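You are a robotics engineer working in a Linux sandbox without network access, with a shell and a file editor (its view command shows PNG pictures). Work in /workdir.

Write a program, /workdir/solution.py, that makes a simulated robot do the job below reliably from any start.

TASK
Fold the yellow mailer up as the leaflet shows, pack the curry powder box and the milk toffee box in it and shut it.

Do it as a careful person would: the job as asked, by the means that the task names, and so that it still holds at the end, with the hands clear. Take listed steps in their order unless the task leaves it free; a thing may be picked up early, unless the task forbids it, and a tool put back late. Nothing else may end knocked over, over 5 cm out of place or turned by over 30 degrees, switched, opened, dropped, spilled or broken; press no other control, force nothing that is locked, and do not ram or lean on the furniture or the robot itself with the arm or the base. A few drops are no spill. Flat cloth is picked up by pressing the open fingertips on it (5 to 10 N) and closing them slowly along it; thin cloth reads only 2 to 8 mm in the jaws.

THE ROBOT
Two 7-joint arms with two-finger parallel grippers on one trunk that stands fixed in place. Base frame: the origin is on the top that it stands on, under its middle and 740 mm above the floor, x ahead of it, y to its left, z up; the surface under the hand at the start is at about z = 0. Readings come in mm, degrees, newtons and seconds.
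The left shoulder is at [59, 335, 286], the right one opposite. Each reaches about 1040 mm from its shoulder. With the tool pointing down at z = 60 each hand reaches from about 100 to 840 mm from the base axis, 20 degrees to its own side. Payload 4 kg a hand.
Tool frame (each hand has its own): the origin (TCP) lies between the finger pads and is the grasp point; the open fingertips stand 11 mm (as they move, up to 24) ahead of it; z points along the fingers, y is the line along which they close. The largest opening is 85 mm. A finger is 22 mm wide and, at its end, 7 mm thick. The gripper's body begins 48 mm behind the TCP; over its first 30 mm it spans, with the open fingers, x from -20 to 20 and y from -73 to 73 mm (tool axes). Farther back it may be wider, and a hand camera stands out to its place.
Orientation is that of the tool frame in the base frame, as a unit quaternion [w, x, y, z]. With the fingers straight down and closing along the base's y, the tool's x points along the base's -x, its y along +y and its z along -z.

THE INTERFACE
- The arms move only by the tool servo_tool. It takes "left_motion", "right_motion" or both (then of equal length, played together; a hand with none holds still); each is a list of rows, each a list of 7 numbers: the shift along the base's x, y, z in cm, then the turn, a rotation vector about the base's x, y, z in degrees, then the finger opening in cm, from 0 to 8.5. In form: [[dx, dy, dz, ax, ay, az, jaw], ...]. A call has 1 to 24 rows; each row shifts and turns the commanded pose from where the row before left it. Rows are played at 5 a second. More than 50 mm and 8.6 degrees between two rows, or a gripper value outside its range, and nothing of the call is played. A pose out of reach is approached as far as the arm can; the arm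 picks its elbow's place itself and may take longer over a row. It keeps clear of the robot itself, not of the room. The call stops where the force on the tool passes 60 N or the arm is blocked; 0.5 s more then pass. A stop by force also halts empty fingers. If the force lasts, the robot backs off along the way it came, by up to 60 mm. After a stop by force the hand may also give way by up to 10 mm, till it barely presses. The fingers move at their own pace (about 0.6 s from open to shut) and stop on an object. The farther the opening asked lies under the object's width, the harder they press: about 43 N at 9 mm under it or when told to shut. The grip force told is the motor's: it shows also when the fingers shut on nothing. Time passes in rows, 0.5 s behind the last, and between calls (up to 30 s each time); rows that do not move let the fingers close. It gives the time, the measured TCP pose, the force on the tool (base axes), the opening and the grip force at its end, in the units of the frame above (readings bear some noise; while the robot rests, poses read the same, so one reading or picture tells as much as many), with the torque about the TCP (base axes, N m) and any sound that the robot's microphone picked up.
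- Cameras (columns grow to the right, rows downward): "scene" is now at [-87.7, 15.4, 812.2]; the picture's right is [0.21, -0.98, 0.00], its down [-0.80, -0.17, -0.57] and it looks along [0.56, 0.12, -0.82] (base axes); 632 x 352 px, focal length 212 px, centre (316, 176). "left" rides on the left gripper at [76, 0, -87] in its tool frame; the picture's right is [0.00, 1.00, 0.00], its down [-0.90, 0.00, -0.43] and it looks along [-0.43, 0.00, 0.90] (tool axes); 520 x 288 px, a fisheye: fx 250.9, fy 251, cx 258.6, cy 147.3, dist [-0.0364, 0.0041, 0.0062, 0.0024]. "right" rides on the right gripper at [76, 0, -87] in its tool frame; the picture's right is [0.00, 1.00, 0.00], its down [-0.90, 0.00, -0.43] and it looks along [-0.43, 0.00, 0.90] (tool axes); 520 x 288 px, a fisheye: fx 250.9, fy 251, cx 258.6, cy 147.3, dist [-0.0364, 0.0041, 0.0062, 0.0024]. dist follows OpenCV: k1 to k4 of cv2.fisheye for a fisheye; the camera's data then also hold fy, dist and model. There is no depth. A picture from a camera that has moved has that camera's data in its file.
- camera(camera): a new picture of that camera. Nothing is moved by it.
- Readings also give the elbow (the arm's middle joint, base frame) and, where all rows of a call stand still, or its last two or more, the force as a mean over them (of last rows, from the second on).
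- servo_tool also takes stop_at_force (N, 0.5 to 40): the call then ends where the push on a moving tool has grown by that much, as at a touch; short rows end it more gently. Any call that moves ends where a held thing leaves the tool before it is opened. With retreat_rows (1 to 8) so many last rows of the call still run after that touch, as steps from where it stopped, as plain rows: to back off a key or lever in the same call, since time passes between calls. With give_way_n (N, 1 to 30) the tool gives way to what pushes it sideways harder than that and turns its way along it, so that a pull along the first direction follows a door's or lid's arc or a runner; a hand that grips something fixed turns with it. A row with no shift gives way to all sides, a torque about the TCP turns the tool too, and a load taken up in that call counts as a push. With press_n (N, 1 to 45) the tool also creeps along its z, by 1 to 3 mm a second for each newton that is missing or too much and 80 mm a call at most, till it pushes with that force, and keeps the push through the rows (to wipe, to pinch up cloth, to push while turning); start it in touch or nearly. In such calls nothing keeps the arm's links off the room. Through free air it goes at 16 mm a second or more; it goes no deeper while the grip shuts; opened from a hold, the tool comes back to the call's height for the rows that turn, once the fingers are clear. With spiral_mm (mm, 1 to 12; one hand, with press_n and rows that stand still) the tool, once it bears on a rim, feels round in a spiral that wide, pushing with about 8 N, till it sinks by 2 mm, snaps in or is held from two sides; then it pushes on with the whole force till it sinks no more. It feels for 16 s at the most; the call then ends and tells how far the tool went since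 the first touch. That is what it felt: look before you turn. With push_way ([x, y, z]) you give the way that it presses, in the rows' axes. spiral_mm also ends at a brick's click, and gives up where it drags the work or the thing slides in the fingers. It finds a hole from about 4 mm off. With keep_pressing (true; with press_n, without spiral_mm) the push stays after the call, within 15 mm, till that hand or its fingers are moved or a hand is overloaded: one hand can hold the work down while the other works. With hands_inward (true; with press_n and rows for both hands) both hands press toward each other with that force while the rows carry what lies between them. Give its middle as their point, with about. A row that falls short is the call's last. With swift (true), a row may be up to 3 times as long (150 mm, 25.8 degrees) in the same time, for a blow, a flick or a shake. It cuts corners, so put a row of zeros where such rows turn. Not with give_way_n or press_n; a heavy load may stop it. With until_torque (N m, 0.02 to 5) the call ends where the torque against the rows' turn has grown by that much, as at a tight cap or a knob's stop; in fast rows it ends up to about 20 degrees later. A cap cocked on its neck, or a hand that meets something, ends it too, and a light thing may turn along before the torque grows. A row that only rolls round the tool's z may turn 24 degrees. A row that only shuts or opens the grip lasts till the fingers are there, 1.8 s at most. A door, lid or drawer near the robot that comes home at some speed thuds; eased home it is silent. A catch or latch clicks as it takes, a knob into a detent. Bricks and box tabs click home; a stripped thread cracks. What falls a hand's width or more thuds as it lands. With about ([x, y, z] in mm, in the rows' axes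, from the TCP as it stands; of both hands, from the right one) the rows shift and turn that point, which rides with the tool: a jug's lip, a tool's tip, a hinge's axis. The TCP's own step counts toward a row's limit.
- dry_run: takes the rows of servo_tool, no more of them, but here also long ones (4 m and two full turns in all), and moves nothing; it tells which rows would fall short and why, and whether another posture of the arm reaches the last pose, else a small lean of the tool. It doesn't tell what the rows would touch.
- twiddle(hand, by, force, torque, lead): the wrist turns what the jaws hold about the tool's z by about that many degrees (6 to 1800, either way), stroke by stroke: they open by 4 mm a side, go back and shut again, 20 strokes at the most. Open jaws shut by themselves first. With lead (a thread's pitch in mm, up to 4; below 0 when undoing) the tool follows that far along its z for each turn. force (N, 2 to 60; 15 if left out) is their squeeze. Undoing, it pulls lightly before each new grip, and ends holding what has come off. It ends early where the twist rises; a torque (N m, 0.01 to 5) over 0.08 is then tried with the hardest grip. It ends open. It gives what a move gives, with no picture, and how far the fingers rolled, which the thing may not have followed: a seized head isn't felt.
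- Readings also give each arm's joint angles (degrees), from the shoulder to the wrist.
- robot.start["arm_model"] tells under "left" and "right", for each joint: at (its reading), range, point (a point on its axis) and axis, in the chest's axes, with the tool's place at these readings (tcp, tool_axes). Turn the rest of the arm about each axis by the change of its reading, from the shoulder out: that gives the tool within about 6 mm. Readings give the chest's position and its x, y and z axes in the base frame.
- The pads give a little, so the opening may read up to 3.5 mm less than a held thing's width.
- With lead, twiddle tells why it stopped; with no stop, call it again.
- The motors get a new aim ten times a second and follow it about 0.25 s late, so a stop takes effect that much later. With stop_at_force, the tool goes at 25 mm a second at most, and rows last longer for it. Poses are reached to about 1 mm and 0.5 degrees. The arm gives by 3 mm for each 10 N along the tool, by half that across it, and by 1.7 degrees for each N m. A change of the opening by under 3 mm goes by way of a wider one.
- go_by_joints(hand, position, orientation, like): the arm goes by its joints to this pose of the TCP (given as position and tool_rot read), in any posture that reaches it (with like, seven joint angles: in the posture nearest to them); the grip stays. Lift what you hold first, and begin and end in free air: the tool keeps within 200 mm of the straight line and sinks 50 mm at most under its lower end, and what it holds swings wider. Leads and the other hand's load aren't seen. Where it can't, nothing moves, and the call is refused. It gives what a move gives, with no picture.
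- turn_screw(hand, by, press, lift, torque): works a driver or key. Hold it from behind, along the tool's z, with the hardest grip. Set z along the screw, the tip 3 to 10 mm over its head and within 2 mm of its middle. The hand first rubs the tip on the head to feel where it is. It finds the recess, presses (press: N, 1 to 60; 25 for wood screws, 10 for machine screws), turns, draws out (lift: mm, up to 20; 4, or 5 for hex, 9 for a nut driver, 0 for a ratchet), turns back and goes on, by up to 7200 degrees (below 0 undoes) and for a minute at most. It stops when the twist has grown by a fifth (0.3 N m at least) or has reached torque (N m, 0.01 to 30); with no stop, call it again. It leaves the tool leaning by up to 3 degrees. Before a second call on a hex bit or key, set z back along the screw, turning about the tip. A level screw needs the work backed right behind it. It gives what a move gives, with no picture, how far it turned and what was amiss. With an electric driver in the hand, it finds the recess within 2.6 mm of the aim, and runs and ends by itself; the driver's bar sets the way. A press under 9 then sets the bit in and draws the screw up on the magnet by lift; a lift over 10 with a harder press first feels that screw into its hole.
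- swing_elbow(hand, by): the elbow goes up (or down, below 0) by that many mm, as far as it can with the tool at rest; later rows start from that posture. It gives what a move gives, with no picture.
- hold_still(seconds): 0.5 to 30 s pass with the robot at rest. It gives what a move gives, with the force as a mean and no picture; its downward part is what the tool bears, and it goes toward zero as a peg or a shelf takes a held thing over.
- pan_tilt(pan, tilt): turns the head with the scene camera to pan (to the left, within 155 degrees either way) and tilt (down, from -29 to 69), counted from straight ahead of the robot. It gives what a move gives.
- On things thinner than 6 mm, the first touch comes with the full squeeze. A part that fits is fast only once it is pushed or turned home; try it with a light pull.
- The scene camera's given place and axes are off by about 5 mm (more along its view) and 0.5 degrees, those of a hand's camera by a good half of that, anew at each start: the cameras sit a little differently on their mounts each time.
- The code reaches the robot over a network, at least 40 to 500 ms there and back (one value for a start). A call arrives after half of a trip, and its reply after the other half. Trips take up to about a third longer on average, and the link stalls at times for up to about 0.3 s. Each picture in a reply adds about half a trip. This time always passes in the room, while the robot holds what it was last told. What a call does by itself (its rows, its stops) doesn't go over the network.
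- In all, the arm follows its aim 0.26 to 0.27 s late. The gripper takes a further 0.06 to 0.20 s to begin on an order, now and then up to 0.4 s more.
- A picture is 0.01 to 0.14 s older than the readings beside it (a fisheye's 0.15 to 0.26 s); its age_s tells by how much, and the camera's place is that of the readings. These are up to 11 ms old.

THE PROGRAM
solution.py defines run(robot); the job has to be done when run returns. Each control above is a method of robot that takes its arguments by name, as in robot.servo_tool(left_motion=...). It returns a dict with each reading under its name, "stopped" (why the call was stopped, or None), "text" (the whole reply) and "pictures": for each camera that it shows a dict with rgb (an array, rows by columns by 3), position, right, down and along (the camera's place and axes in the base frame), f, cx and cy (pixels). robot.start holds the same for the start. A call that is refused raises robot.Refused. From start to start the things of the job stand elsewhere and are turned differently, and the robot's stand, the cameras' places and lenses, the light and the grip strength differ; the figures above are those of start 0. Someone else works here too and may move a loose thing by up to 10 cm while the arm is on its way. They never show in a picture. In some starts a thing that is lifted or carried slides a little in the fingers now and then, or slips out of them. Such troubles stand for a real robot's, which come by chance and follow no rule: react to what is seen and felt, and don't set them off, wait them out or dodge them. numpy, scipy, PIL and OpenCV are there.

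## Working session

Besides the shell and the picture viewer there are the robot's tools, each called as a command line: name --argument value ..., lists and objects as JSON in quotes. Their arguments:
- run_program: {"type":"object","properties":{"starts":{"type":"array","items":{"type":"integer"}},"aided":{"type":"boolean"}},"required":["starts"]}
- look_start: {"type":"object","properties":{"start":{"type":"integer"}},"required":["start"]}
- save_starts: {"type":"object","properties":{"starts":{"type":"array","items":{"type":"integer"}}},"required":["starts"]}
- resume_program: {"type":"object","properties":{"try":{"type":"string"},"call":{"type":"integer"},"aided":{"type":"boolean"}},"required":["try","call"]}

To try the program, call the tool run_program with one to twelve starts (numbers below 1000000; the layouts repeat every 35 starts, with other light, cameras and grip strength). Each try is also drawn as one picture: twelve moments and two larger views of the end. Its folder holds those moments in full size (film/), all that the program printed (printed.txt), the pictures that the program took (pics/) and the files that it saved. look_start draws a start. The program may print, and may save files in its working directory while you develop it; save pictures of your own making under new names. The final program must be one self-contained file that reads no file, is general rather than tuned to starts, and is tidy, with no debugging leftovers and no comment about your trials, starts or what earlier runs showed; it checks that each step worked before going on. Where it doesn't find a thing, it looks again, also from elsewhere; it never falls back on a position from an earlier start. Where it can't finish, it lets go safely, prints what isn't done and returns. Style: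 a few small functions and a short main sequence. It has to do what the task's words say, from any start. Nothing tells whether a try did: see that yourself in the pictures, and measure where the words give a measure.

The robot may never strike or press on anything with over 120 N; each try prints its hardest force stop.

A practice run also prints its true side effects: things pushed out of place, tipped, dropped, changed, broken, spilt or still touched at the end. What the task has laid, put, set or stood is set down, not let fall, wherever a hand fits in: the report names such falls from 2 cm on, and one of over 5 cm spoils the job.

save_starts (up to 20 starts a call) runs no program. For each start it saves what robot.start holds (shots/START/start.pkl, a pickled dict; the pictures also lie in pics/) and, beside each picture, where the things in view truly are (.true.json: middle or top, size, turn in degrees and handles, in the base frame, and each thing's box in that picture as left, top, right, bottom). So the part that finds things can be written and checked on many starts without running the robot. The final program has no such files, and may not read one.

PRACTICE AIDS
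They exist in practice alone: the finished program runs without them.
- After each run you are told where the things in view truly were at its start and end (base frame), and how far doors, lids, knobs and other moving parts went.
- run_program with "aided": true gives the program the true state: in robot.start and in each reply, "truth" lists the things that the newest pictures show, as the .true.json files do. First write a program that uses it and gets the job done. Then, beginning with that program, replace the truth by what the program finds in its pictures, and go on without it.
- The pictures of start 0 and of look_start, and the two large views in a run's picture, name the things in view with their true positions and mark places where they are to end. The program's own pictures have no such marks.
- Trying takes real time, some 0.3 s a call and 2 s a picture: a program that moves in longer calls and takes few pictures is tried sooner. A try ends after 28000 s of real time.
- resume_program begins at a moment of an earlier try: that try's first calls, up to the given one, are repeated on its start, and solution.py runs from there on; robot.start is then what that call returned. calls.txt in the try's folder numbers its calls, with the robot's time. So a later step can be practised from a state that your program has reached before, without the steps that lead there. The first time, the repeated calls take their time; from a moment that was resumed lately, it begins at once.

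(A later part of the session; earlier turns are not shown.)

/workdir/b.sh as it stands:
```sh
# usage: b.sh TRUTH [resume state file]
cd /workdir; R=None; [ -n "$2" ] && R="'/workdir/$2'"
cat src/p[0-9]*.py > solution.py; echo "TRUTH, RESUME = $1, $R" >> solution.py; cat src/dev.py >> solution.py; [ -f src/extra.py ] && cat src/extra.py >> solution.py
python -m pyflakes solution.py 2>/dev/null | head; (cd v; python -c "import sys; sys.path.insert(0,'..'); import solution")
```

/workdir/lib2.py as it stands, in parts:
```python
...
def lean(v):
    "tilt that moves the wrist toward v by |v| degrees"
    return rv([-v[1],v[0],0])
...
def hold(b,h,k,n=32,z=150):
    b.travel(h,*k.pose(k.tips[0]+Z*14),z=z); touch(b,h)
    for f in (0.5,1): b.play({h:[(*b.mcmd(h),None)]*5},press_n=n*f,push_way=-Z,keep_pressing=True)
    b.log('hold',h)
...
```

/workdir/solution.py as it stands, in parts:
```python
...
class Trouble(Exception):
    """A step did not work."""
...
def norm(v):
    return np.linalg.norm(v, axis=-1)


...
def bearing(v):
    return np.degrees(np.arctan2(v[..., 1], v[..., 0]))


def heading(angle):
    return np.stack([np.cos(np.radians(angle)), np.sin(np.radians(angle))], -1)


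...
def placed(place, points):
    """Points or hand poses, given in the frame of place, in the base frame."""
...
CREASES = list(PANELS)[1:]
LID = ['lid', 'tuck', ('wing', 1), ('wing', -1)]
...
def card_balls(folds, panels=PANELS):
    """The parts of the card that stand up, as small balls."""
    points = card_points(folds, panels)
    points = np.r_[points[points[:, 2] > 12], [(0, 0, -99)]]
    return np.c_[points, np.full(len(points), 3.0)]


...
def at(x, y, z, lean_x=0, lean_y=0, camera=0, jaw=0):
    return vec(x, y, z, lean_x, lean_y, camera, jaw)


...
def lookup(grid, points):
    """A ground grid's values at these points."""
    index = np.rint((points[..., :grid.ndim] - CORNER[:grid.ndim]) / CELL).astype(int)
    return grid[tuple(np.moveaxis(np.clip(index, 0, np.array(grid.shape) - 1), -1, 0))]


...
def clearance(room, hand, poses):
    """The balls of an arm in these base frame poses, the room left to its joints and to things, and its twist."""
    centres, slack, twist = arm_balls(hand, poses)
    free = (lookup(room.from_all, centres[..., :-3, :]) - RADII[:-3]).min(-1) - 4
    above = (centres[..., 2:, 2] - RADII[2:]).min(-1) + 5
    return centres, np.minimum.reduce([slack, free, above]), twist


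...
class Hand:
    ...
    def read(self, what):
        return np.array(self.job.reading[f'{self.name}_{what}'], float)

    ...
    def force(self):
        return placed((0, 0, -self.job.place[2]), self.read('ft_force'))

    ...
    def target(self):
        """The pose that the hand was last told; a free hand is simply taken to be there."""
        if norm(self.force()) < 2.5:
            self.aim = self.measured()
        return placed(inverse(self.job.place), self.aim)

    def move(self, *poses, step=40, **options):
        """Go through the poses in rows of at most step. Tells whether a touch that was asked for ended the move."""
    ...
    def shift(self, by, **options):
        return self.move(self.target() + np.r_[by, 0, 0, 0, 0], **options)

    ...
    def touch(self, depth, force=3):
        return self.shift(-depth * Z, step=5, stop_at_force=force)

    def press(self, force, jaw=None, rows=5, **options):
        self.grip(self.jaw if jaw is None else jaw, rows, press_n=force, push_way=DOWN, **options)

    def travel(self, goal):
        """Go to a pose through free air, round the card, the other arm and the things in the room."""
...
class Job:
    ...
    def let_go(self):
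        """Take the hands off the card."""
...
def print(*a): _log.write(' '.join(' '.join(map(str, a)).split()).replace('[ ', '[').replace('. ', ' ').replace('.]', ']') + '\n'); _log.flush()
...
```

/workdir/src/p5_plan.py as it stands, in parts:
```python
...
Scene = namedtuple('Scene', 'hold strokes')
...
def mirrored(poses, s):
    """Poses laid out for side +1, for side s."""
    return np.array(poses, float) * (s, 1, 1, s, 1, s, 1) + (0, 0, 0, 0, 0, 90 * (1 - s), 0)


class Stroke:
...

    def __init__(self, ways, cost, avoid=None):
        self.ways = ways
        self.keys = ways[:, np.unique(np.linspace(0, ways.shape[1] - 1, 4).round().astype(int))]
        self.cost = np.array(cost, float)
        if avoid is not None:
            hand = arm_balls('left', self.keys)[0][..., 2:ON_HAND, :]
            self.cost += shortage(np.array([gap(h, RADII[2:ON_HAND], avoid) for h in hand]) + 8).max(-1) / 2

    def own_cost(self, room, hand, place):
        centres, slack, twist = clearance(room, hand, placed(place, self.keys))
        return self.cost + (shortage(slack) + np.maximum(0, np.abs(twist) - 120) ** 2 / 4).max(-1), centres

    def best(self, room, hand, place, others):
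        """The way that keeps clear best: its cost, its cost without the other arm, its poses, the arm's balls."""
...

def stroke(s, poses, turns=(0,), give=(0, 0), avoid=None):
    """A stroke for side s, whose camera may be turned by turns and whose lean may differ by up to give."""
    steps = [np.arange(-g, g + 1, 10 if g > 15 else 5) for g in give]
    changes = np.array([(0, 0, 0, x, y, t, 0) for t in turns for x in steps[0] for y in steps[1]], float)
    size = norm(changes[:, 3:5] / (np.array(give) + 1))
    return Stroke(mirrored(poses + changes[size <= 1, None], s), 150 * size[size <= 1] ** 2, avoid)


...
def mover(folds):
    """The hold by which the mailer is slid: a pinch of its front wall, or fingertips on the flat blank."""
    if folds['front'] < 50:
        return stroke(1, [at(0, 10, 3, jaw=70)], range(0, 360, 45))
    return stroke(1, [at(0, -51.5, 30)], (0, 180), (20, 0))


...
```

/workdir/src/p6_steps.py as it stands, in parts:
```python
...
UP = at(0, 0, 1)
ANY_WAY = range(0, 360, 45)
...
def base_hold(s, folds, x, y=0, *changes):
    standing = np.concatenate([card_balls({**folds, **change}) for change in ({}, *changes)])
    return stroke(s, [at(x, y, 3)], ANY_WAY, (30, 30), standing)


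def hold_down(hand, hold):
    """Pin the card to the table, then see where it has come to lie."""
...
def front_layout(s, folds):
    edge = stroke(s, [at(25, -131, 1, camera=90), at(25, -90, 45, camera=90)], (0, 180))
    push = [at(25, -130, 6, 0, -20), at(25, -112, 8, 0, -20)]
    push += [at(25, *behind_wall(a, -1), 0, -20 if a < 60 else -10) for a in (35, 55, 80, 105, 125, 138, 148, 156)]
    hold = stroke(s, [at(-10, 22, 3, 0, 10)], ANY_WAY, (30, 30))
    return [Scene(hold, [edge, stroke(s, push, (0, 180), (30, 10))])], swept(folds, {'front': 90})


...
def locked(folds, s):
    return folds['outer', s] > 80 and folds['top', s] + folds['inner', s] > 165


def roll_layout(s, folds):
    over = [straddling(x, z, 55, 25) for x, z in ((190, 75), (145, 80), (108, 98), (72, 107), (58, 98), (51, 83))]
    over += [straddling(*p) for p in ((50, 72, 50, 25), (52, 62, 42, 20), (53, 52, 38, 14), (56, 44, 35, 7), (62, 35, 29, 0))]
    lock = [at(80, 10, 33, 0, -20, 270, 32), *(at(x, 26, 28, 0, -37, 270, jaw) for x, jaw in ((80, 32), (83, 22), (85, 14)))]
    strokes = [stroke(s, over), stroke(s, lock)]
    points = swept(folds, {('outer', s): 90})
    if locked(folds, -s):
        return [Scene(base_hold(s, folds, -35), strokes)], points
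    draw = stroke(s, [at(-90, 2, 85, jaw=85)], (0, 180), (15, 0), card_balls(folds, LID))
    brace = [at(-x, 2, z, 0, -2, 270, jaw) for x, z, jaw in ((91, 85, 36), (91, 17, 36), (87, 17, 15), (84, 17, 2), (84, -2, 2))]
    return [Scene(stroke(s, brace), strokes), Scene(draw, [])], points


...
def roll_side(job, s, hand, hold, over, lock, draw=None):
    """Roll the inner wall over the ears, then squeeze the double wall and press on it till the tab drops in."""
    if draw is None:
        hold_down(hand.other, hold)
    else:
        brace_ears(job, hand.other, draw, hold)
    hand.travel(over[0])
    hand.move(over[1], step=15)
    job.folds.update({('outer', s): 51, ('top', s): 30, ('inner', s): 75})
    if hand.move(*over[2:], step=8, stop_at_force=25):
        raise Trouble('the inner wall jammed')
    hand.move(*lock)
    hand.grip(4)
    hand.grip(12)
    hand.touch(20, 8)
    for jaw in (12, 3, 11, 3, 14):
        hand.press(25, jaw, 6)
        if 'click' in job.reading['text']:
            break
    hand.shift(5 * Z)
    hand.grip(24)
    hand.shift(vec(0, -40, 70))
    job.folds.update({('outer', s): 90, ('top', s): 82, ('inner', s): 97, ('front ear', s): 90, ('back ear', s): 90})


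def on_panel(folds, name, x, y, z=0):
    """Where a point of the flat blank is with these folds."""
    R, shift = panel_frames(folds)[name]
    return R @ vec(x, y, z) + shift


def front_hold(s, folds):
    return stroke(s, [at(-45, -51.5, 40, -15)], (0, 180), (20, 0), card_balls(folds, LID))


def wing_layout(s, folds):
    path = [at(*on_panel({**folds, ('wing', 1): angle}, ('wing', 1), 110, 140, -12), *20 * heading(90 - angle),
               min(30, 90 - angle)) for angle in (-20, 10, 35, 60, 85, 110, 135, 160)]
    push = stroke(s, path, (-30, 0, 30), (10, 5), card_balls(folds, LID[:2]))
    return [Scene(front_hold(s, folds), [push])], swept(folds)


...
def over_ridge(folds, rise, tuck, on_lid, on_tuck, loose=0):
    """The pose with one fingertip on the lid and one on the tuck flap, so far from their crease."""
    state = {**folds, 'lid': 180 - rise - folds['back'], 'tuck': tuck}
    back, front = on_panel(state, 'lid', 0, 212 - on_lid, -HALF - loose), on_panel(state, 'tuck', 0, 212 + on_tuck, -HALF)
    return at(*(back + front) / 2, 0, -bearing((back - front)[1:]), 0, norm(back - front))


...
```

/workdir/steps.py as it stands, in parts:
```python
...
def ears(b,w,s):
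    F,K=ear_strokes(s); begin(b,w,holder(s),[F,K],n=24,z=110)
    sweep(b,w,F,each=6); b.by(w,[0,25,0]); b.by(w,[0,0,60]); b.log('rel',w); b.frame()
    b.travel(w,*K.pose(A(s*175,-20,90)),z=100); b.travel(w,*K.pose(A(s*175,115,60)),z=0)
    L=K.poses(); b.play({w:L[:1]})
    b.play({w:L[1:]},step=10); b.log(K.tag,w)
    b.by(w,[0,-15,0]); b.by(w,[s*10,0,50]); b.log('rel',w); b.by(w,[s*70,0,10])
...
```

run_program --starts '[12,25,24]' --aided true

```text
start 12: the program ran to its end; ended at 1305 s after 687 calls; force stops 0; side effects: none; picture: runs/067_start12/film.png
truly, at the start (base frame, mm): yellow mailer middle [466.0, 427.0, 2.0], turned -174.0 degrees; curry powder box middle [843.0, 416.0, 9.0], turned 21.0 degrees; yellow mailer inside top [466.0, 423.0, 3.0], turned -174.0 degrees; milk toffee box middle [213.0, 219.0, 9.0], turned -95.0 degrees; leaflet middle [530.0, 46.0, 133.0], turned 180.0 degrees; yellow mailer front wall middle [457.0, 509.0, 2.0], turned to 0.0 degrees (shut 90.0, open 0.0); yellow mailer right front ear middle [350.0, 496.0, 2.0], turned to -0.0 degrees (shut 90.0, open 0.0); yellow mailer right outer wall middle [348.0, 414.0, 2.0], turned to -0.0 degrees (shut 90.0, open 0.0); yellow mailer right wall top middle [314.0, 411.0, 2.0], turned to -0.0 degrees (shut 90.0, open 0.0); yellow mailer back wall middle [475.0, 346.0, 2.0], turned to -0.0 degrees (shut 90.0, open 0.0); yellow mailer right back ear middle [368.0, 336.0, 2.0], turned to 0.0 degrees (shut 90.0, open 0.0); yellow mailer right inner wall middle [281.0, 407.0, 2.0], turned to -0.0 degrees (shut 90.0, open 0.0); yellow mailer left front ear middle [564.0, 519.0, 2.0], turned to -0.0 degrees (shut 90.0, open 0.0); yellow mailer left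 outer wall middle [584.0, 440.0, 2.0], turned to -0.0 degrees (shut 90.0, open 0.0); yellow mailer left back ear middle [581.0, 359.0, 2.0], turned to 0.0 degrees (shut 90.0, open 0.0); yellow mailer left wall top middle [618.0, 444.0, 2.0], turned to -0.0 degrees (shut 90.0, open 0.0)
truly, at the end (base frame, mm): yellow mailer middle [372.0, 369.0, 2.0], turned 82.0 degrees; curry powder box middle [843.0, 416.0, 9.0], turned 21.0 degrees; yellow mailer inside top [368.0, 370.0, 3.0], turned 82.0 degrees; milk toffee box middle [231.0, -122.0, 9.0], turned -95.0 degrees; yellow mailer right lid wing middle [291.0, 481.0, 103.0], turned to -10.1 degrees (shut 90.0, open 0.0); yellow mailer tuck flap middle [259.0, 385.0, 178.0], turned to 0.7 degrees (shut 90.0, open 0.0); wide pierced sleeve middle [195.0, -455.0, 38.0], turned 0.0 degrees; yellow mailer lid middle [281.0, 382.0, 105.0], turned to 7.6 degrees (shut 90.0, open 0.0); yellow mailer right inner wall middle [396.0, 534.0, 57.0], turned to 20.4 degrees (shut 90.0, open 0.0); yellow mailer right back ear middle [342.0, 462.0, 37.0], turned to 81.7 degrees (shut 90.0, open 0.0); yellow mailer right wall top middle [393.0, 513.0, 33.0], turned to 0.9 degrees (shut 90.0, open 0.0)
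truly, parts that move: yellow mailer front wall turns from 90 (shut) to 0 (open) degrees: 0 at the start, 0 to 141.2 on the way, 70.8 at the end; yellow mailer right front ear turns from 90 (shut) to 0 (open) degrees: -0 at the start, -11.3 to 154.7 on the way, 77.9 at the end; yellow mailer right outer wall turns from 90 (shut) to 0 (open) degrees: -0 at the start, -0.1 to 73.7 on the way, 28.6 at the end; yellow mailer right wall top turns from 90 (shut) to 0 (open) degrees: -0 at the start, -0 to 14.9 on the way, 0.9 at the end; yellow mailer back wall turns from 90 (shut) to 0 (open) degrees: -0 at the start, -0 to 136.5 on the way, 65 at the end; yellow mailer right back ear turns from 90 (shut) to 0 (open) degrees: 0 at the start, -2.1 to 160 on the way, 81.7 at the end; yellow mailer right inner wall turns from 90 (shut) to 0 (open) degrees: -0 at the start, -0 to 43.8 on the way, 20.4 at the end; yellow mailer left front ear turns from 90 (shut) to 0 (open) degrees: -0 at the start, -11.3 to 154.4 on the way, 60.9 at the end

start 25: the program ran to its end; ended at 1416 s after 715 calls; force stops 0; side effects: none; picture: runs/067_start25/film.png
truly, at the start (base frame, mm): yellow mailer middle [536.0, 473.0, 2.0], turned 155.0 degrees; curry powder box middle [804.0, 441.0, 9.0], turned -89.0 degrees; yellow mailer inside top [535.0, 470.0, 3.0], turned 155.0 degrees; milk toffee box middle [228.0, 382.0, 9.0], turned 88.0 degrees; leaflet middle [530.0, 51.0, 133.0], turned 180.0 degrees; yellow mailer right back ear middle [405.0, 445.0, 2.0], turned to 0.0 degrees (shut 90.0, open 0.0); leaflet middle [530.0, -162.0, 133.0], turned 0.0 degrees; yellow mailer right lid wing middle [378.0, 368.0, 2.0], turned to 0.0 degrees (shut 90.0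, open 0.0); yellow mailer right outer wall middle [428.0, 523.0, 2.0], turned to -0.0 degrees (shut 90.0, open 0.0); yellow mailer back wall middle [502.0, 399.0, 2.0], turned to -0.0 degrees (shut 90.0, open 0.0); yellow mailer right wall top middle [398.0, 538.0, 2.0], turned to -0.0 degrees (shut 90.0, open 0.0); yellow mailer lid middle [468.0, 326.0, 2.0], turned to -0.0 degrees (shut 90.0, open 0.0); yellow mailer right inner wall middle [368.0, 551.0, 2.0], turned to -0.0 degrees (shut 90.0, open 0.0); yellow mailer right front ear middle [473.0, 592.0, 2.0], turned to -0.0 degrees (shut 90.0, open 0.0); yellow mailer tuck flap middle [436.0, 256.0, 2.0], turned to -0.0 degrees (shut 90.0, open 0.0); yellow mailer front wall middle [571.0, 547.0, 2.0], turned to 0.0 degrees (shut 90.0, open 0.0)
truly, at the end (base frame, mm): yellow mailer middle [377.0, 271.0, 2.0], turned -153.0 degrees; curry powder box middle [742.0, 211.0, 9.0], turned 166.0 degrees; yellow mailer inside top [378.0, 267.0, 3.0], turned -153.0 degrees; milk toffee box middle [171.0, -60.0, 9.0], turned 88.0 degrees; wide pierced sleeve middle [195.0, -455.0, 38.0], turned 0.0 degrees
truly, parts that move: yellow mailer right back ear turns from 90 (shut) to 0 (open) degrees: 0 at the start, -1.1 to 157.8 on the way, 84.3 at the end; yellow mailer right lid wing turns from 90 (shut) to 0 (open) degrees: 0 at the start, -0.3 to 0.2 on the way, -0.3 at the end; yellow mailer right outer wall turns from 90 (shut) to 0 (open) degrees: -0 at the start, -0 to 0.4 on the way, 0 at the end; yellow mailer back wall turns from 90 (shut) to 0 (open) degrees: -0 at the start, -0 to 135.3 on the way, 64.2 at the end; yellow mailer right wall top turns from 90 (shut) to 0 (open) degrees: -0 at the start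, -0 to -0 on the way, 0 at the end; yellow mailer lid turns from 90 (shut) to 0 (open) degrees: -0 at the start, -0.1 to 39.1 on the way, 3.7 at the end; yellow mailer right inner wall turns from 90 (shut) to 0 (open) degrees: -0 at the start, -0 to -0 on the way, -0 at the end; yellow mailer right front ear turns from 90 (shut) to 0 (open) degrees: -0 at the start, -9.4 to 153.7 on the way, 63.5 at the end

start 24: the program ran to its end; ended at 654 s after 308 calls; force stops 0; side effects: none; picture: runs/067_start24/film.png
truly, at the start (base frame, mm): yellow mailer middle [183.0, 21.0, 2.0], turned 95.0 degrees; curry powder box middle [-1.0, -167.0, 9.0], turned 172.0 degrees; yellow mailer inside top [179.0, 20.0, 3.0], turned 95.0 degrees; milk toffee box middle [161.0, 282.0, 9.0], turned -178.0 degrees; yellow mailer left front ear middle [274.0, -79.0, 2.0], turned to -0.0 degrees (shut 90.0, open 0.0); yellow mailer front wall middle [265.0, 28.0, 2.0], turned to 0.0 degrees (shut 90.0, open 0.0); yellow mailer left outer wall middle [194.0, -98.0, 2.0], turned to -0.0 degrees (shut 90.0, open 0.0); yellow mailer left wall top middle [198.0, -132.0, 2.0], turned to -0.0 degrees (shut 90.0, open 0.0); yellow mailer right front ear middle [253.0, 135.0, 2.0], turned to -0.0 degrees (shut 90.0, open 0.0); yellow mailer left inner wall middle [201.0, -164.0, 2.0], turned to -0.0 degrees (shut 90.0, open 0.0); yellow mailer right outer wall middle [172.0, 139.0, 2.0], turned to -0.0 degrees (shut 90.0, open 0.0); yellow mailer left back ear middle [113.0, -94.0, 2.0], turned to 0.0 degrees (shut 90.0, open 0.0); yellow mailer right inner wall middle [166.0, 206.0, 2.0], turned to -0.0 degrees (shut 90.0, open 0.0); yellow mailer back wall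 middle [101.0, 13.0, 2.0], turned to -0.0 degrees (shut 90.0, open 0.0); yellow mailer right wall top middle [169.0, 173.0, 2.0], turned to -0.0 degrees (shut 90.0, open 0.0)
truly, at the end (base frame, mm): yellow mailer middle [214.0, 161.0, 4.0], turned -162.0 degrees; curry powder box middle [202.0, -328.0, 9.0], turned -158.0 degrees; yellow mailer inside top [215.0, 157.0, 6.0], turned -162.0 degrees; milk toffee box middle [232.0, -120.0, 9.0], turned 153.0 degrees; steel barrel middle [110.0, 600.0, 35.0], turned 90.0 degrees; brass die middle [110.0, 710.0, 11.0], turned 90.0 degrees; ring cradle middle [230.0, 660.0, 7.0], turned 94.0 degrees; dough roll middle [-5.0, 700.0, 32.0], turned 90.0 degrees; dough saucer middle [-5.0, 700.0, 3.0], turned 90.0 degrees; press stand middle [70.0, 900.0, 103.0], turned 90.0 degrees
truly, parts that move: yellow mailer left front ear turns from 90 (shut) to 0 (open) degrees: -0 at the start, -10.1 to -0 on the way, -0.1 at the end; yellow mailer front wall turns from 90 (shut) to 0 (open) degrees: 0 at the start, 0 to 140.6 on the way, 54.9 at the end; yellow mailer left outer wall turns from 90 (shut) to 0 (open) degrees: -0 at the start, -29 to 0.4 on the way, -6.9 at the end; yellow mailer left wall top turns from 90 (shut) to 0 (open) degrees: -0 at the start, -0 to 1.6 on the way, 0.9 at the end; yellow mailer right front ear turns from 90 (shut) to 0 (open) degrees: -0 at the start, -10.1 to -0 on the way, -0.1 at the end; yellow mailer left inner wall turns from 90 (shut) to 0 (open) degrees: -0 at the start, -0 to -0 on the way, -0 at the end; yellow mailer right outer wall turns from 90 (shut) to 0 (open) degrees: -0 at the start, -2.8 to 1 on the way, 0.6 at the end; yellow mailer left back ear turns from 90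 (shut) to 0 (open) degrees: 0 at the start, 0 to 1.3 on the way, 1.3 at the end
```

```bash
cd /workdir; cat > sm.sh <<'E'
# summary of a log
grep -E "^===|AT |^[a-zA-Z]|>>|dry:" runs/$1/log.txt | cut -c1-${2:-150}
E
chmod +x sm.sh; ./sm.sh 067_start12
```

```text
=== 1 folding the front wall
14 AT [466 427 -174] -1 left [20 30 0] [0 0 90] [0 -20 180] t=16 cpu=0
=== 2 lifting the lid
95 AT [369 391 -69] 1 left [10 -10 225] [0 0 90] [0 25 180] t=176 cpu=9
=== 3 folding the back wall
170 AT [373 379 -113] 1 left [30 0 225] [0 25 180] t=311 cpu=15
=== 4 folding the ears
205 AT [340 412 -122] ('front ear', -1) left [20 10 -90] [-5 -25 -90] t=385 cpu=0
237 AT [341 414 -122] ('back ear', -1) left [20 0 -45] [-30 0 -145] t=446 cpu=0
280 AT [403 376 -92] ('front ear', 1) right [-10 10 180] [5 -25 270] t=536 cpu=6
330 AT [365 316 12] ('back ear', 1) left [-20 -10 180] [25 0 325] t=647 cpu=7
=== 5 raising a side
367 AT [366 318 12] 1 left [-10 -20 90] [0 0 0] [25 0 270] t=726 cpu=0
=== 6 locking a side
453 AT [308 299 72] 1 left [0 -2 270] [25 -6 270] [0 -20 270] [0 0 0] t=875 cpu=5
locking a side: the fingers missed the ears
495 AT [266 263 72] 1 left [0 -2 270] [25 -6 270] [0 -20 270] [0 0 0] t=954 cpu=3
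locking a side: the fingers missed the ears
539 AT [324 367 85] 1 left [0 -2 270] [25 -6 270] [0 -20 270] [0 0 0] t=1036 cpu=3
locking a side: the walls did not come upright
592 AT [302 367 115] 1 left [0 -2 270] [25 -6 270] [0 -20 270] [0 0 0] t=1128 cpu=3
locking a side: the walls did not come upright
643 AT [376 367 83] 1 left [0 -2 270] [25 -6 270] [0 -20 270] [0 0 0] t=1222 cpu=3
locking a side: the walls did not come upright
Not finished: locking a side did not work
END cpu 75
```

```bash
cd /workdir && ./sm.sh 067_start25 | tail -50;  echo; ./sm.sh 067_start24
```

```text
=== 1 folding the front wall
29 AT [536 473 155] -1 left [0 40 45] [0 0 -90] [0 -20 180] t=62 cpu=10
=== 2 lifting the lid
109 AT [497 357 50] -1 left [-10 -10 -90] [0 0 90] [0 25 0] t=214 cpu=8
=== 3 folding the back wall
178 AT [499 359 49] -1 left [-20 0 -45] [0 25 0] t=328 cpu=11
=== 4 folding the ears
224 AT [478 352 43] ('front ear', 1) left [-20 -10 135] [0 -25 270] t=443 cpu=10
258 AT [479 355 43] ('back ear', 1) left [-30 0 315] [30 0 325] t=516 cpu=4
302 AT [360 379 73] ('front ear', -1) right [10 10 0] [-5 -25 -90] t=616 cpu=7
353 AT [363 381 -168] ('back ear', -1) left [20 20 0] [-25 0 -145] t=720 cpu=6
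>> right hand out of reach, approached as far as the arm can: row 1 (row 1: the arm would meet the robot's body; short by 25.0 mm and 6.0 degrees)
folding the ears: the right hand fell short: the arm would meet the robot's body
377 AT [404 402 -123] ('back ear', -1) left [20 -10 -45] [-25 0 -145] t=764 cpu=6
=== 5 raising a side
408 AT [404 403 -123] -1 left [20 0 90] [0 0 180] [-25 0 -90] t=830 cpu=0
=== 6 locking a side
471 AT [386 368 -138] -1 left [0 -2 -90] [-25 -6 -90] [0 -20 -90] [0 0 180] t=938 cpu=3
locking a side: the walls did not come upright
521 AT [429 328 -138] -1 left [0 -2 -90] [-25 -6 -90] [0 -20 -90] [0 0 180] t=1034 cpu=3
locking a side: the fingers missed the ears
564 AT [351 330 -139] -1 left [0 -2 -90] [-25 -6 -90] [0 -20 -90] [0 0 180] t=1120 cpu=3
locking a side: the walls did not come upright
634 AT [375 273 -154] -1 left [0 -2 -90] [-25 -6 -90] [0 -20 -90] [0 0 180] t=1251 cpu=4
locking a side: the fingers missed the ears
668 AT [375 272 -154] -1 left [0 -2 -90] [-25 -6 -90] [0 -20 -90] [0 0 180] t=1325 cpu=1
locking a side: the walls did not come upright
Not finished: locking a side did not work
END cpu 96

=== 1 folding the front wall
52 AT [183 21 95] -1 left [20 10 45] [0 0 -90] [-10 -20 180] t=111 cpu=1
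=== 2 lifting the lid
118 AT [220 18 -162] -1 right [-10 -10 -135] [0 0 90] [0 25 180] t=241 cpu=5
=== 3 folding the back wall
190 AT [221 19 -163] -1 right [-30 0 180] [0 25 90] t=374 cpu=1
248 AT [224 76 -147] -1 right [-30 0 180] [0 25 90] t=510 cpu=8
folding the back wall: the fingers missed the front wall
>> stopped in row 16 (right hand): the arm was blocked (arm near the robot's body); the commanded pose is now the measured one
Not finished: the right arm was stopped in row 16 (right hand): the arm was blocked (arm near the robot's body); the commanded pose is now the measure
END cpu 32
```

```bash
cd /workdir && awk '/^205 AT/,/^592 AT/' runs/067_start12/log.txt | grep -v -E "let_go|^[0-9]+ (grip|touch|pry|slide|pinch_front|pick_up|set_down) .*\|( m\[.*\])?$| pry " | cut -c1-170
```

```text
205 AT [340 412 -122] ('front ear', -1) left [20 10 -90] [-5 -25 -90] t=385 cpu=0
218 LOOK [342 416 -122] F=71 B=65 L=18 w+=-10
222 fold_ear L[-59 -35 27] f[-1 1 0] | fe-=154 F=62
223 fold_ear L[-60 -17 26] f[0 1 -0] | fe-=135
224 fold_ear L[-68 -15 81] f[1 -1 -1] | fe-=78
237 LOOK [341 414 -122] F=62 B=64 L=18 w+=-10 fe-=78
237 AT [341 414 -122] ('back ear', -1) left [20 0 -45] [-30 0 -145] t=446 cpu=0
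245 touch R[36 -0 6] f[0 -1 2] | B=64
251 LOOK [342 418 -122] F=62 B=64 L=17 w+=-10 fe-=78
255 fold_ear L[-57 48 24] f[-0 -1 1] | be-=162 B=48 L=16
256 fold_ear L[-56 35 24] f[0 -0 0] | be-=148
257 fold_ear L[-65 33 78] f[0 -0 -0] | be-=87
270 LOOK [342 417 -122] F=62 B=48 L=16 w+=-10 fe-=78 be-=86
273 pinch_front L[-1 -51 32] f[0 1 6] j2.6 | F=90 B=51
275 grip L[28 28 35] f[0 -0 0] j50.4 | F=71
280 LOOK [403 376 -92] F=71 B=52 L=15 w+=-10 fe-=78 be-=86
280 AT [403 376 -92] ('front ear', 1) right [-10 10 180] [5 -25 270] t=536 cpu=6
293 LOOK [403 377 -92] F=71 B=52 L=15 w+=-10 fe-=78 be-=86
296 fold_ear R[60 -35 27] f[0 0 1] | fe+=155 F=64
297 fold_ear R[60 -15 28] f[-0 0 0] | fe+=133
298 fold_ear R[68 -14 83] f[-0 -1 -0] | fe+=78
314 LOOK [403 377 -92] F=63 B=52 L=15 fe+=78 w+=-10 fe-=78 be-=86
321 pinch_front L[-1 -49 35] f[-1 0 8] j2.7 | F=89 B=54 m[-1 4 0 0]
323 grip L[113 -23 38] f[0 1 -0] j50.0 | F=71
330 LOOK [365 316 12] F=71 B=54 L=15 fe+=78 w+=-10 fe-=78 be-=86
330 AT [365 316 12] ('back ear', 1) left [-20 -10 180] [25 0 325] t=647 cpu=7
347 LOOK [366 318 12] F=71 B=55 L=15 fe+=78 w+=-10 fe-=78 be-=86
351 fold_ear L[58 47 23] f[1 -0 -0] | be+=160 B=51
352 fold_ear L[58 33 23] f[0 -0 0] | be+=145
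353 fold_ear L[68 33 78] f[0 1 -0] | be+=82
367 LOOK [366 318 12] F=71 B=51 L=15 fe+=78 be+=82 w+=-10 fe-=78 be-=86
=== 5 raising a side
367 AT [366 318 12] 1 left [-10 -20 90] [0 0 0] [25 0 270] t=726 cpu=0
375 touch R[-35 -1 7] f[0 -1 0] | fe-=73
377 grip R[-34 0 6] f[-7 -10 29] | fe-=70
379 travel L[33 -37 201][10 -15 -0] | m[1 2 0 0]
381 LOOK [367 320 12] F=71 B=51 L=15 fe+=78 be+=82 w+=-10 fe-=70 be-=86
404 raise_side L[167 -4 34] f[2 -1 1] j51.2 | i+=29 t+=6 o+=6
405 grip L[164 -4 30] f[-3 0 -0] j3.1 | i+=44 t+=12 o+=8
406 raise_side L[107 -4 86] f[1 5 2] j2.7 | i+=19 t+=1 F=69 o+=74 fe+=82
407 grip L[107 -4 87] f[1 -1 0] j29.7 | i+=22 o+=65 fe+=78
408 raise_side L[107 -5 126] f[0 0 0] j29.7 | o+=38
421 LOOK [367 319 12] F=69 B=51 L=15 fe+=78 be+=82 w+=-10 o+=38 i+=21 fe-=69 be-=86
=== 6 locking a side
446 pinch_front L[2 -51 33] f[-1 0 7] j2.9 | F=90 fe+=84 o+=34
447 slide L[-16 -32 33] f[0 -1 8] j3.0 | B=53 m[-62 -7 60 0]
448 grip L[-16 -32 36] f[-1 0 -1] j50.0 | F=71 fe+=78
453 LOOK [308 299 72] F=71 B=54 L=15 fe+=78 be+=82 w+=-10 o+=34 i+=21 fe-=69 be-=86
453 AT [308 299 72] 1 left [0 -2 270] [25 -6 270] [0 -20 270] [0 0 0] t=875 cpu=5
461 LOOK [308 299 72] F=71 B=54 L=15 fe+=78 be+=82 w+=-10 o+=34 i+=21 fe-=69 be-=86
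467 brace_ears R[-87 2 54] f[-0 -1 5] j30.8 | fe-=68 B=80 L=6
468 brace_ears R[-87 3 82] f[0 1 0] j30.6 | be-=85 L=13 B=66
472 LOOK [308 299 72] F=71 B=66 L=13 fe+=78 be+=82 w+=-10 o+=34 i+=21 fe-=68 be-=85
475 brace_ears R[-82 1 15] f[-0 -0 -1] j1.9 | m[5 2 0 0]
locking a side: the fingers missed the ears
485 LOOK [308 304 72] F=71 B=65 L=13 fe+=78 be+=82 w+=-10 o+=34 i+=21 fe-=68 be-=85
488 pinch_front L[1 -53 31] f[-1 -1 0] j2.7 | F=90 fe+=83 B=62 o+=30
490 grip L[-51 -25 33] f[-0 1 -0] j49.7 | F=71 fe+=78
495 LOOK [266 263 72] F=71 B=61 L=14 fe+=78 be+=82 w+=-10 o+=30 i+=21 fe-=68 be-=85
495 AT [266 263 72] 1 left [0 -2 270] [25 -6 270] [0 -20 270] [0 0 0] t=954 cpu=3
504 LOOK [266 263 72] F=71 B=61 L=14 fe+=78 be+=82 w+=-10 o+=30 i+=21 fe-=68 be-=85
509 brace_ears R[-89 1 54] f[0 -1 6] j30.0 | B=84 L=-2
510 brace_ears R[-91 2 80] f[-0 -1 -2] j30.0 | be-=83 L=7 B=65
514 LOOK [266 263 72] F=71 B=65 L=7 fe+=78 be+=82 w+=-10 o+=30 i+=21 fe-=68 be-=83
518 brace_ears R[-82 2 16] f[0 -0 -0] j1.7 | m[3 3 -2 0]
locking a side: the fingers missed the ears
529 LOOK [264 267 70] F=71 B=64 L=7 fe+=78 be+=82 w+=-10 o+=30 i+=21 fe-=68 be-=83
532 pinch_front L[0 -52 30] f[0 -0 3] j2.7 | F=90 fe+=81 B=61 o+=26
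534 grip L[128 -73 33] f[-1 -0 -0] j50.5 | F=71 fe+=78
539 LOOK [324 367 85] F=71 B=60 L=8 fe+=78 be+=82 w+=-10 o+=28 i+=20 fe-=68 be-=83
539 AT [324 367 85] 1 left [0 -2 270] [25 -6 270] [0 -20 270] [0 0 0] t=1036 cpu=3
547 LOOK [324 367 85] F=71 B=60 L=8 fe+=78 be+=82 w+=-10 o+=28 i+=20 fe-=68 be-=83
553 brace_ears R[-89 1 55] f[0 -0 5] j30.3 | B=82 L=3
554 brace_ears R[-90 2 82] f[0 0 -1] j30.3 | L=7 B=65
558 LOOK [324 367 85] F=71 B=65 L=7 fe+=78 be+=82 w+=-10 o+=28 i+=20 fe-=66 be-=84
562 brace_ears R[-84 3 18] f[-0 -0 2] j2.6 | be-=90
563 brace_ears R[-83 -1 4] f[-2 -2 8] j2.6 | B=86 o+=28 m[1 3 0 0]
568 LOOK [321 368 85] F=71 B=86 L=7 fe+=78 be+=82 w+=-10 o+=28 i+=20 fe-=66 be-=91
locking a side: the walls did not come upright
569 grip R[-84 -4 4] f[0 -0 1] j26.7 | fe-=63 be-=86 B=65
581 LOOK [321 367 85] F=71 B=65 L=7 fe+=78 be+=82 w+=-10 o+=29 i+=20 fe-=63 be-=86
584 pinch_front L[0 -52 32] f[0 -1 3] j3.0 | F=90 fe+=83 B=62
586 grip L[24 -26 35] f[-0 0 -0] j50.8 | F=71 fe+=78
592 LOOK [302 367 115] F=71 B=61 L=8 fe+=78 be+=82 w+=-10 o+=28 i+=20 fe-=63 be-=86
592 AT [302 367 115] 1 left [0 -2 270] [25 -6 270] [0 -20 270] [0 0 0] t=1128 cpu=3
```

```bash
cd /workdir && grep -n "^def " steps.py | head -60; grep -n -A22 "def draw" steps.py | head -70; awk '/^190 AT/,/^248 AT/' runs/067_start24/log.txt | cut -c1-150 | head -24
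```

```text
1:def ang(b,n): return b.T.get('yellow mailer '+n,{}).get('now',0)
2:def chain_h(b,links):
9:def arc(x,y0,sg,pts,off=8):
17:def front(b,w):
25:def back(b,w):
42:def back2(b,w,s):
48:def slide(b,h,goals,x=0):
61:def back(b,w,s):
79:def back2(b,w,s):
85:def ear_strokes(s):
91:def holder(s): return Stroke([-s*35,0,3],cams=(0,180),avoid=np.r_[lid_balls(70,16),wall_balls(-1,75),[(-s*85,y,65,2) for y in range(-60,61,20)]],tag='hold')
92:def ears(b,w,s):
99:def side_strokes(s):
106:def gather(b,h,s,cam,v):
115:def side(b,w,s,new=True,first=True):
144:def raise_side(b,w,s,new=True):
157:def die(s,x,z,j,a=0):
160:def roll(b,w,s):
171:def pry2(b,h,k,N=8,hmax=16,r=65):
186:def side_strokes(s):
193:def raise_side(b,w,s,new=True):
208:def chain(s,a,th,g=28,k=0):
210:def side_strokes(s):
218:def raise_side(b,w,s,new=True):
231:def roll(b,w,s):
242:def draw(b,h,s,cam=180,v=(0,0)):
251:def roll(b,w,s,first=True):
274:def brace(b,h,s,z0=16):
280:def roll(b,w,s,first=True):
291:def brace(b,h,s,z0=16):
297:def brace(b,h,s,z0=17):
306:def roll(b,w,s,wig=0):
321:def tabpos(b,s):
325:def roll(b,w,s,wig=0):
341:def roll(b,w,s,a=37):
242:def draw(b,h,s,cam=180,v=(0,0)):
243-    "press on both ears of side s and draw the walls upright"
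244-    b.frame()
245-    for end in (30,):
246-        p,R,j=at([s*90,2,80],cam,v,48); b.travel(h,p-Z*5,R,85,z=0); b.by(h,Z*-30,stop_at_force=4,step=5); b.log('land',h)
247-        p=b.mcmd(h)[0]-Z*1.5
248-        b.play({h:[(p+A(0,0,3*t**.5),R,85+t*(end-85)) for t in (.2,.4,.6,.8,1) for i in(0,1)]}); b.log('draw',h)
249-        if end>35: b.by(h,Z*-8,stop_at_force=8,step=4); b.log('press',h)
250-        b.by(h,Z*30); b.frame(); b.log('up',h)
251-def roll(b,w,s,first=True):
252-    b.frame(); b.play({w:[die(s,150,145,55,25),die(s,190,120,55,25),die(s,190,75,55,25)]})
253-    Q=[(110,106,55,25),(72,109,55,25),(58,98,55,25),(51,83,55,25),(50,72,50,25),(52,62,42,20),(53,52,38,14),(56,44,35,7),(62,37,29,0),(68,33,23,0),(74,30,16,0)]
254-    for i in (slice(0,4),slice(4,7),slice(7,8),slice(8,9),slice(9,10),slice(10,11)):
255-        b.play({w:[die(s,*q) for q in Q[i]]},step=8); b.log('over',w)
256-        if np.linalg.norm(force(b,w))>35: b.shot(); raise SystemExit
257-    b.play({w:[die(s,81.3,30,0)]*3}); b.log('shut',w)
258-    o=OTHER[w]
259-    if first:
260-        b.by(o,Z*5); b.by(o,Z*100); b.frame(); m=A(-s,1,1)
261-        K=Stroke(A((160,20,90),(165,125,45),(60,120,40),(60,60,45))*m,v0=(-s*10,25),cams=range(0,360,45),stiff=(1,3),tag='pushB',avoid=lid_balls(55,15))
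262-        F=Stroke(A((50,-110,45),(50,-60,45))*m,v0=(0,-10),stiff=(1,3),tag='pushF')
263-        for k in (K,F): stance(b,o,k,other_balls(b,o)); print(k.txt)
264-        L=K.poses(); b.travel(o,*L[0],z=100); b.play({o:L[1:3]})
190 AT [221 19 -163] -1 right [-30 0 180] [0 25 90] t=374 cpu=1
199 touch L[-121 -11 8] f[-0 0 1] |
200 grip L[-121 -10 1] f[-1 -1 11] | o-=-26 o+=-3 m[-4 -2 -1 9]
201 grip L[-123 -10 -1] f[-1 -2 31] | o-=-28
207 LOOK [225 22 -165] F=71 B=34 L=16 o-=-28
208 raise_elbow R[37 -37 199] f[0 -0 0] | m[0 0 0 9]
211 travel R[-35 252 16][-0 25 90] | L=6 B=5
213 fold_back R[-33 139 15] f[-0 -0 2] | L=10
214 fold_back R[-36 14 31] f[0 -1 0] | B=14 m[-2 1 0 9]
215 fold_back R[-35 146 56] f[-0 1 -0] |
216 let_go L[-121 -11 -2] f[-6 2 14] |
217 let_go L[-114 -13 77] f[1 -0 -0] | o-=-13 m[2 7 3 16]
218 let_go R[-36 146 63] f[-0 0 0] |
219 let_go R[-35 146 84] f[-0 0 1] |
221 travel R[253 659 334][0 0 90] | o+=0
231 LOOK [225 15 -162] F=71 B=15 L=16 o-=-13
232 raise_elbow R[-5 -47 205] f[0 0 0] | m[0 0 0 16]
239 travel L[-2 -66 75][0 0 -0] j50.3 | m[-1 4 1 6]
240 raise_elbow L[-2 -65 75] f[0 0 0] j50.3 | m[-1 7 1 16]
241 pinch_front L[1 -52 32] f[0 0 1] j2.9 | F=74 m[0 -2 0 15]
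242 slide L[-4 -107 30] f[0 0 0] j2.9 | m[-17 -60 15 14]
243 grip L[-4 -107 33] f[0 0 0] j50.2 | F=72 m[-18 -58 15 16]
244 slide L[0 -52 83] f[0 -0 -0] j50.2 | m[0 -1 0 16]
246 travel L[-0 -38 204][0 -15 45] | L=12
```

```bash
cd /workdir && python - <<'E'
p='src/p5_plan.py'; s=open(p).read()
s=s.replace('''    def __init__(self, ways, cost, avoid=None):
        self.ways = ways
''','''    def __init__(self, ways, cost, avoid=None, presses=False):
        self.ways, self.presses = ways, presses
''')
s=s.replace('''        centres, slack, twist = clearance(room, hand, placed(place, self.keys))
''','''        centres, slack, twist = clearance(room, hand, placed(place, self.keys))
        if self.presses:
            slack = np.minimum(slack, lookup(room.inside, centres[..., :2, :]).min(-1) - 20)
''')
s=s.replace("def stroke(s, poses, turns=(0,), give=(0, 0), avoid=None):","def stroke(s, poses, turns=(0,), give=(0, 0), **options):").replace("150 * size[size <= 1] ** 2, avoid)","150 * size[size <= 1] ** 2, **options)")
s=s.replace("jaw=70)], range(0, 360, 45))","jaw=70)], range(0, 360, 45), presses=True)")
open(p,'w').write(s)
p='src/p6_steps.py'; s=open(p).read()
s=s.replace("ANY_WAY, (30, 30), standing)","ANY_WAY, (30, 30), avoid=standing, presses=True)")
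s=s.replace("hold = stroke(s, [at(-10, 22, 3, 0, 10)], ANY_WAY, (30, 30))","hold = stroke(s, [at(-10, 22, 3, 0, 10)], ANY_WAY, (30, 30), presses=True)")
s=s.replace("(20, 0), card_balls(folds, LID))","(20, 0), avoid=card_balls(folds, LID))").replace("(10, 5), card_balls(folds, LID[:2]))","(10, 5), avoid=card_balls(folds, LID[:2]))")
a=s.index("    if locked(folds, -s):"); b=s.index("    hand.travel(over[0])")
s=s[:a]+'''    hold = base_hold(s, folds, -35) if locked(folds, -s) else stroke(s, drawn_ears(folds), (0, 180), (5, 0))
    return [Scene(hold, strokes)], points


def astride(a, b):
    """The pose whose fingers, closing across the box, have their tips at a and b."""
    return at(*(a + b) / 2, 0, -bearing((b - a)[1:]), 0, norm(b - a))


def drawn_ears(folds):
    """The poses in which a fingertip on each ear of side -1 draws front and back wall upright."""
    def pose(part, from_tip):
        state = {**folds, ('front ear', -1): 80, ('back ear', -1): 80}
        state.update({wall: folds[wall] + part * (88 - folds[wall]) for wall in ('front', 'back')})
        x, y = (133, 97) + from_tip * heading(149)
        return astride(on_panel(state, ('front ear', -1), -x, -y), on_panel(state, ('back ear', -1), -x, y)) - at(0, 0, 0, jaw=7)

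    from_tip = max([6] + [t for t in range(6, 22) if pose(0, t)[6] < 80])
    count = max(1, int(pose(0, from_tip)[6] - pose(1, from_tip)[6]) // 5)
    return np.array([np.minimum(pose(part, from_tip), at(*[999] * 6, 85)) for part in np.linspace(0, 1, count + 1)])


def brace_ears(job, hand, s, lean):
    """Make front and back wall stand upright, and hold the box down, by the far ears."""
    for _ in range(3):
        job.look(hand)
        draw = mirrored(drawn_ears(job.folds), s)
        draw[:, [3, 5]] = lean[[3, 5]]
        hand.travel(draw[0] + 20 * UP)
        hand.touch(28, 4)
        hand.shift((hand.force()[2] - 9) / 3.3 * Z)
        draw[:, 2] += hand.target()[2] - draw[0, 2]
        hand.move(*np.repeat(draw[1:], 2, 0))
        hand.press(15, keep_pressing=True)
        hand.busy = True
        job.look(hand.other)
        if min(job.folds['front'], job.folds['back']) > 79:
            return
        job.let_go()
    raise Trouble('the walls did not come upright')


def roll_side(job, s, hand, hold, over, lock):
    """Roll the inner wall over the ears, then squeeze the double wall and press on it till the tab drops in."""
    if locked(job.folds, -s):
        hold_down(hand.other, hold)
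    else:
        brace_ears(job, hand.other, s, hold[0])
'''+s[b:]
s=s.replace("    return at(*(back + front) / 2, 0, -bearing((back - front)[1:]), 0, norm(back - front))","    return astride(front, back)")
open(p,'w').write(s)
E
./b.sh True runs/067_start12/state453.pkl; cd v; python - <<'E'
import sys; sys.path.insert(0,'..')
from solution import *
import builtins
f=dict.fromkeys(CREASES,0.); np.set_printoptions(precision=1)
for F,B in((71,54),(71,65),(78,75)):
    f.update(front=F,back=B); builtins.print(drawn_ears(f)[[0,-1]],len(drawn_ears(f)))
E
```

```text
[[-91.5   9.3  63.8   0.   -1.8   0.   78.1]
 [-91.5   0.   54.4   0.   -0.    0.   25.4]] 11
[[-90.5   3.3  64.4   0.   -0.6   0.   79.5]
 [-90.5   0.   57.8   0.   -0.    0.   37.4]] 9
[[-90.2   1.6  63.1   0.   -0.7   0.   64.9]
 [-90.2   0.   58.8   0.   -0.    0.   40.9]] 5
```

resume_program --try "067_start12" --call 453 --aided true

```text
start 12: the program ran to its end; ended at 1850 s after 488 calls; force stops 0; side effects: none; picture: runs/068_start12/film.png
truly, at the start (base frame, mm): yellow mailer middle [466.0, 427.0, 2.0], turned -174.0 degrees; curry powder box middle [843.0, 416.0, 9.0], turned 21.0 degrees; yellow mailer inside top [466.0, 423.0, 3.0], turned -174.0 degrees; milk toffee box middle [213.0, 219.0, 9.0], turned -95.0 degrees; leaflet middle [530.0, 46.0, 133.0], turned 180.0 degrees; yellow mailer front wall middle [457.0, 509.0, 2.0], turned to 0.0 degrees (shut 90.0, open 0.0); yellow mailer right front ear middle [350.0, 496.0, 2.0], turned to -0.0 degrees (shut 90.0, open 0.0); yellow mailer right outer wall middle [348.0, 414.0, 2.0], turned to -0.0 degrees (shut 90.0, open 0.0); yellow mailer right wall top middle [314.0, 411.0, 2.0], turned to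 -0.0 degrees (shut 90.0, open 0.0); yellow mailer back wall middle [475.0, 346.0, 2.0], turned to -0.0 degrees (shut 90.0, open 0.0); yellow mailer right back ear middle [368.0, 336.0, 2.0], turned to 0.0 degrees (shut 90.0, open 0.0); yellow mailer right inner wall middle [281.0, 407.0, 2.0], turned to -0.0 degrees (shut 90.0, open 0.0); yellow mailer left front ear middle [564.0, 519.0, 2.0], turned to -0.0 degrees (shut 90.0, open 0.0); yellow mailer left outer wall middle [584.0, 440.0, 2.0], turned to -0.0 degrees (shut 90.0, open 0.0); yellow mailer left back ear middle [581.0, 359.0, 2.0], turned to 0.0 degrees (shut 90.0, open 0.0); yellow mailer left wall top middle [618.0, 444.0, 2.0], turned to -0.0 degrees (shut 90.0, open 0.0)
truly, at the end (base frame, mm): yellow mailer middle [338.0, 309.0, 2.0], turned 105.0 degrees; curry powder box middle [843.0, 416.0, 9.0], turned 21.0 degrees; yellow mailer inside top [334.0, 308.0, 3.0], turned 105.0 degrees; milk toffee box middle [230.0, -122.0, 9.0], turned -95.0 degrees; wide pierced sleeve middle [195.0, -455.0, 38.0], turned 0.0 degrees; yellow mailer right inner wall middle [294.0, 470.0, 56.0], turned to 19.3 degrees (shut 90.0, open 0.0); yellow mailer right lid wing middle [211.0, 377.0, 99.0], turned to -9.9 degrees (shut 90.0, open 0.0); yellow mailer right wall top middle [300.0, 449.0, 32.0], turned to 0.8 degrees (shut 90.0, open 0.0); yellow mailer right back ear middle [272.0, 382.0, 37.0], turned to 82.3 degrees (shut 90.0, open 0.0); yellow mailer tuck flap middle [207.0, 273.0, 169.0], turned to 0.6 degrees (shut 90.0, open 0.0)
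truly, parts that move: yellow mailer front wall turns from 90 (shut) to 0 (open) degrees: 0 at the start, 0 to 141.5 on the way, 58.9 at the end; yellow mailer right front ear turns from 90 (shut) to 0 (open) degrees: -0 at the start, -11.9 to 157.2 on the way, 80.4 at the end; yellow mailer right outer wall turns from 90 (shut) to 0 (open) degrees: -0 at the start, -0.1 to 75.1 on the way, 28.6 at the end; yellow mailer right wall top turns from 90 (shut) to 0 (open) degrees: -0 at the start, -0 to 14.7 on the way, 0.8 at the end; yellow mailer back wall turns from 90 (shut) to 0 (open) degrees: -0 at the start, -0 to 136.6 on the way, 64.2 at the end; yellow mailer right back ear turns from 90 (shut) to 0 (open) degrees: 0 at the start, -2.3 to 161.3 on the way, 82.3 at the end; yellow mailer right inner wall turns from 90 (shut) to 0 (open) degrees: -0 at the start, -0 to 43.7 on the way, 19.3 at the end; yellow mailer left front ear turns from 90 (shut) to 0 (open) degrees: -0 at the start, -11.9 to 156 on the way, 57.5 at the end
```

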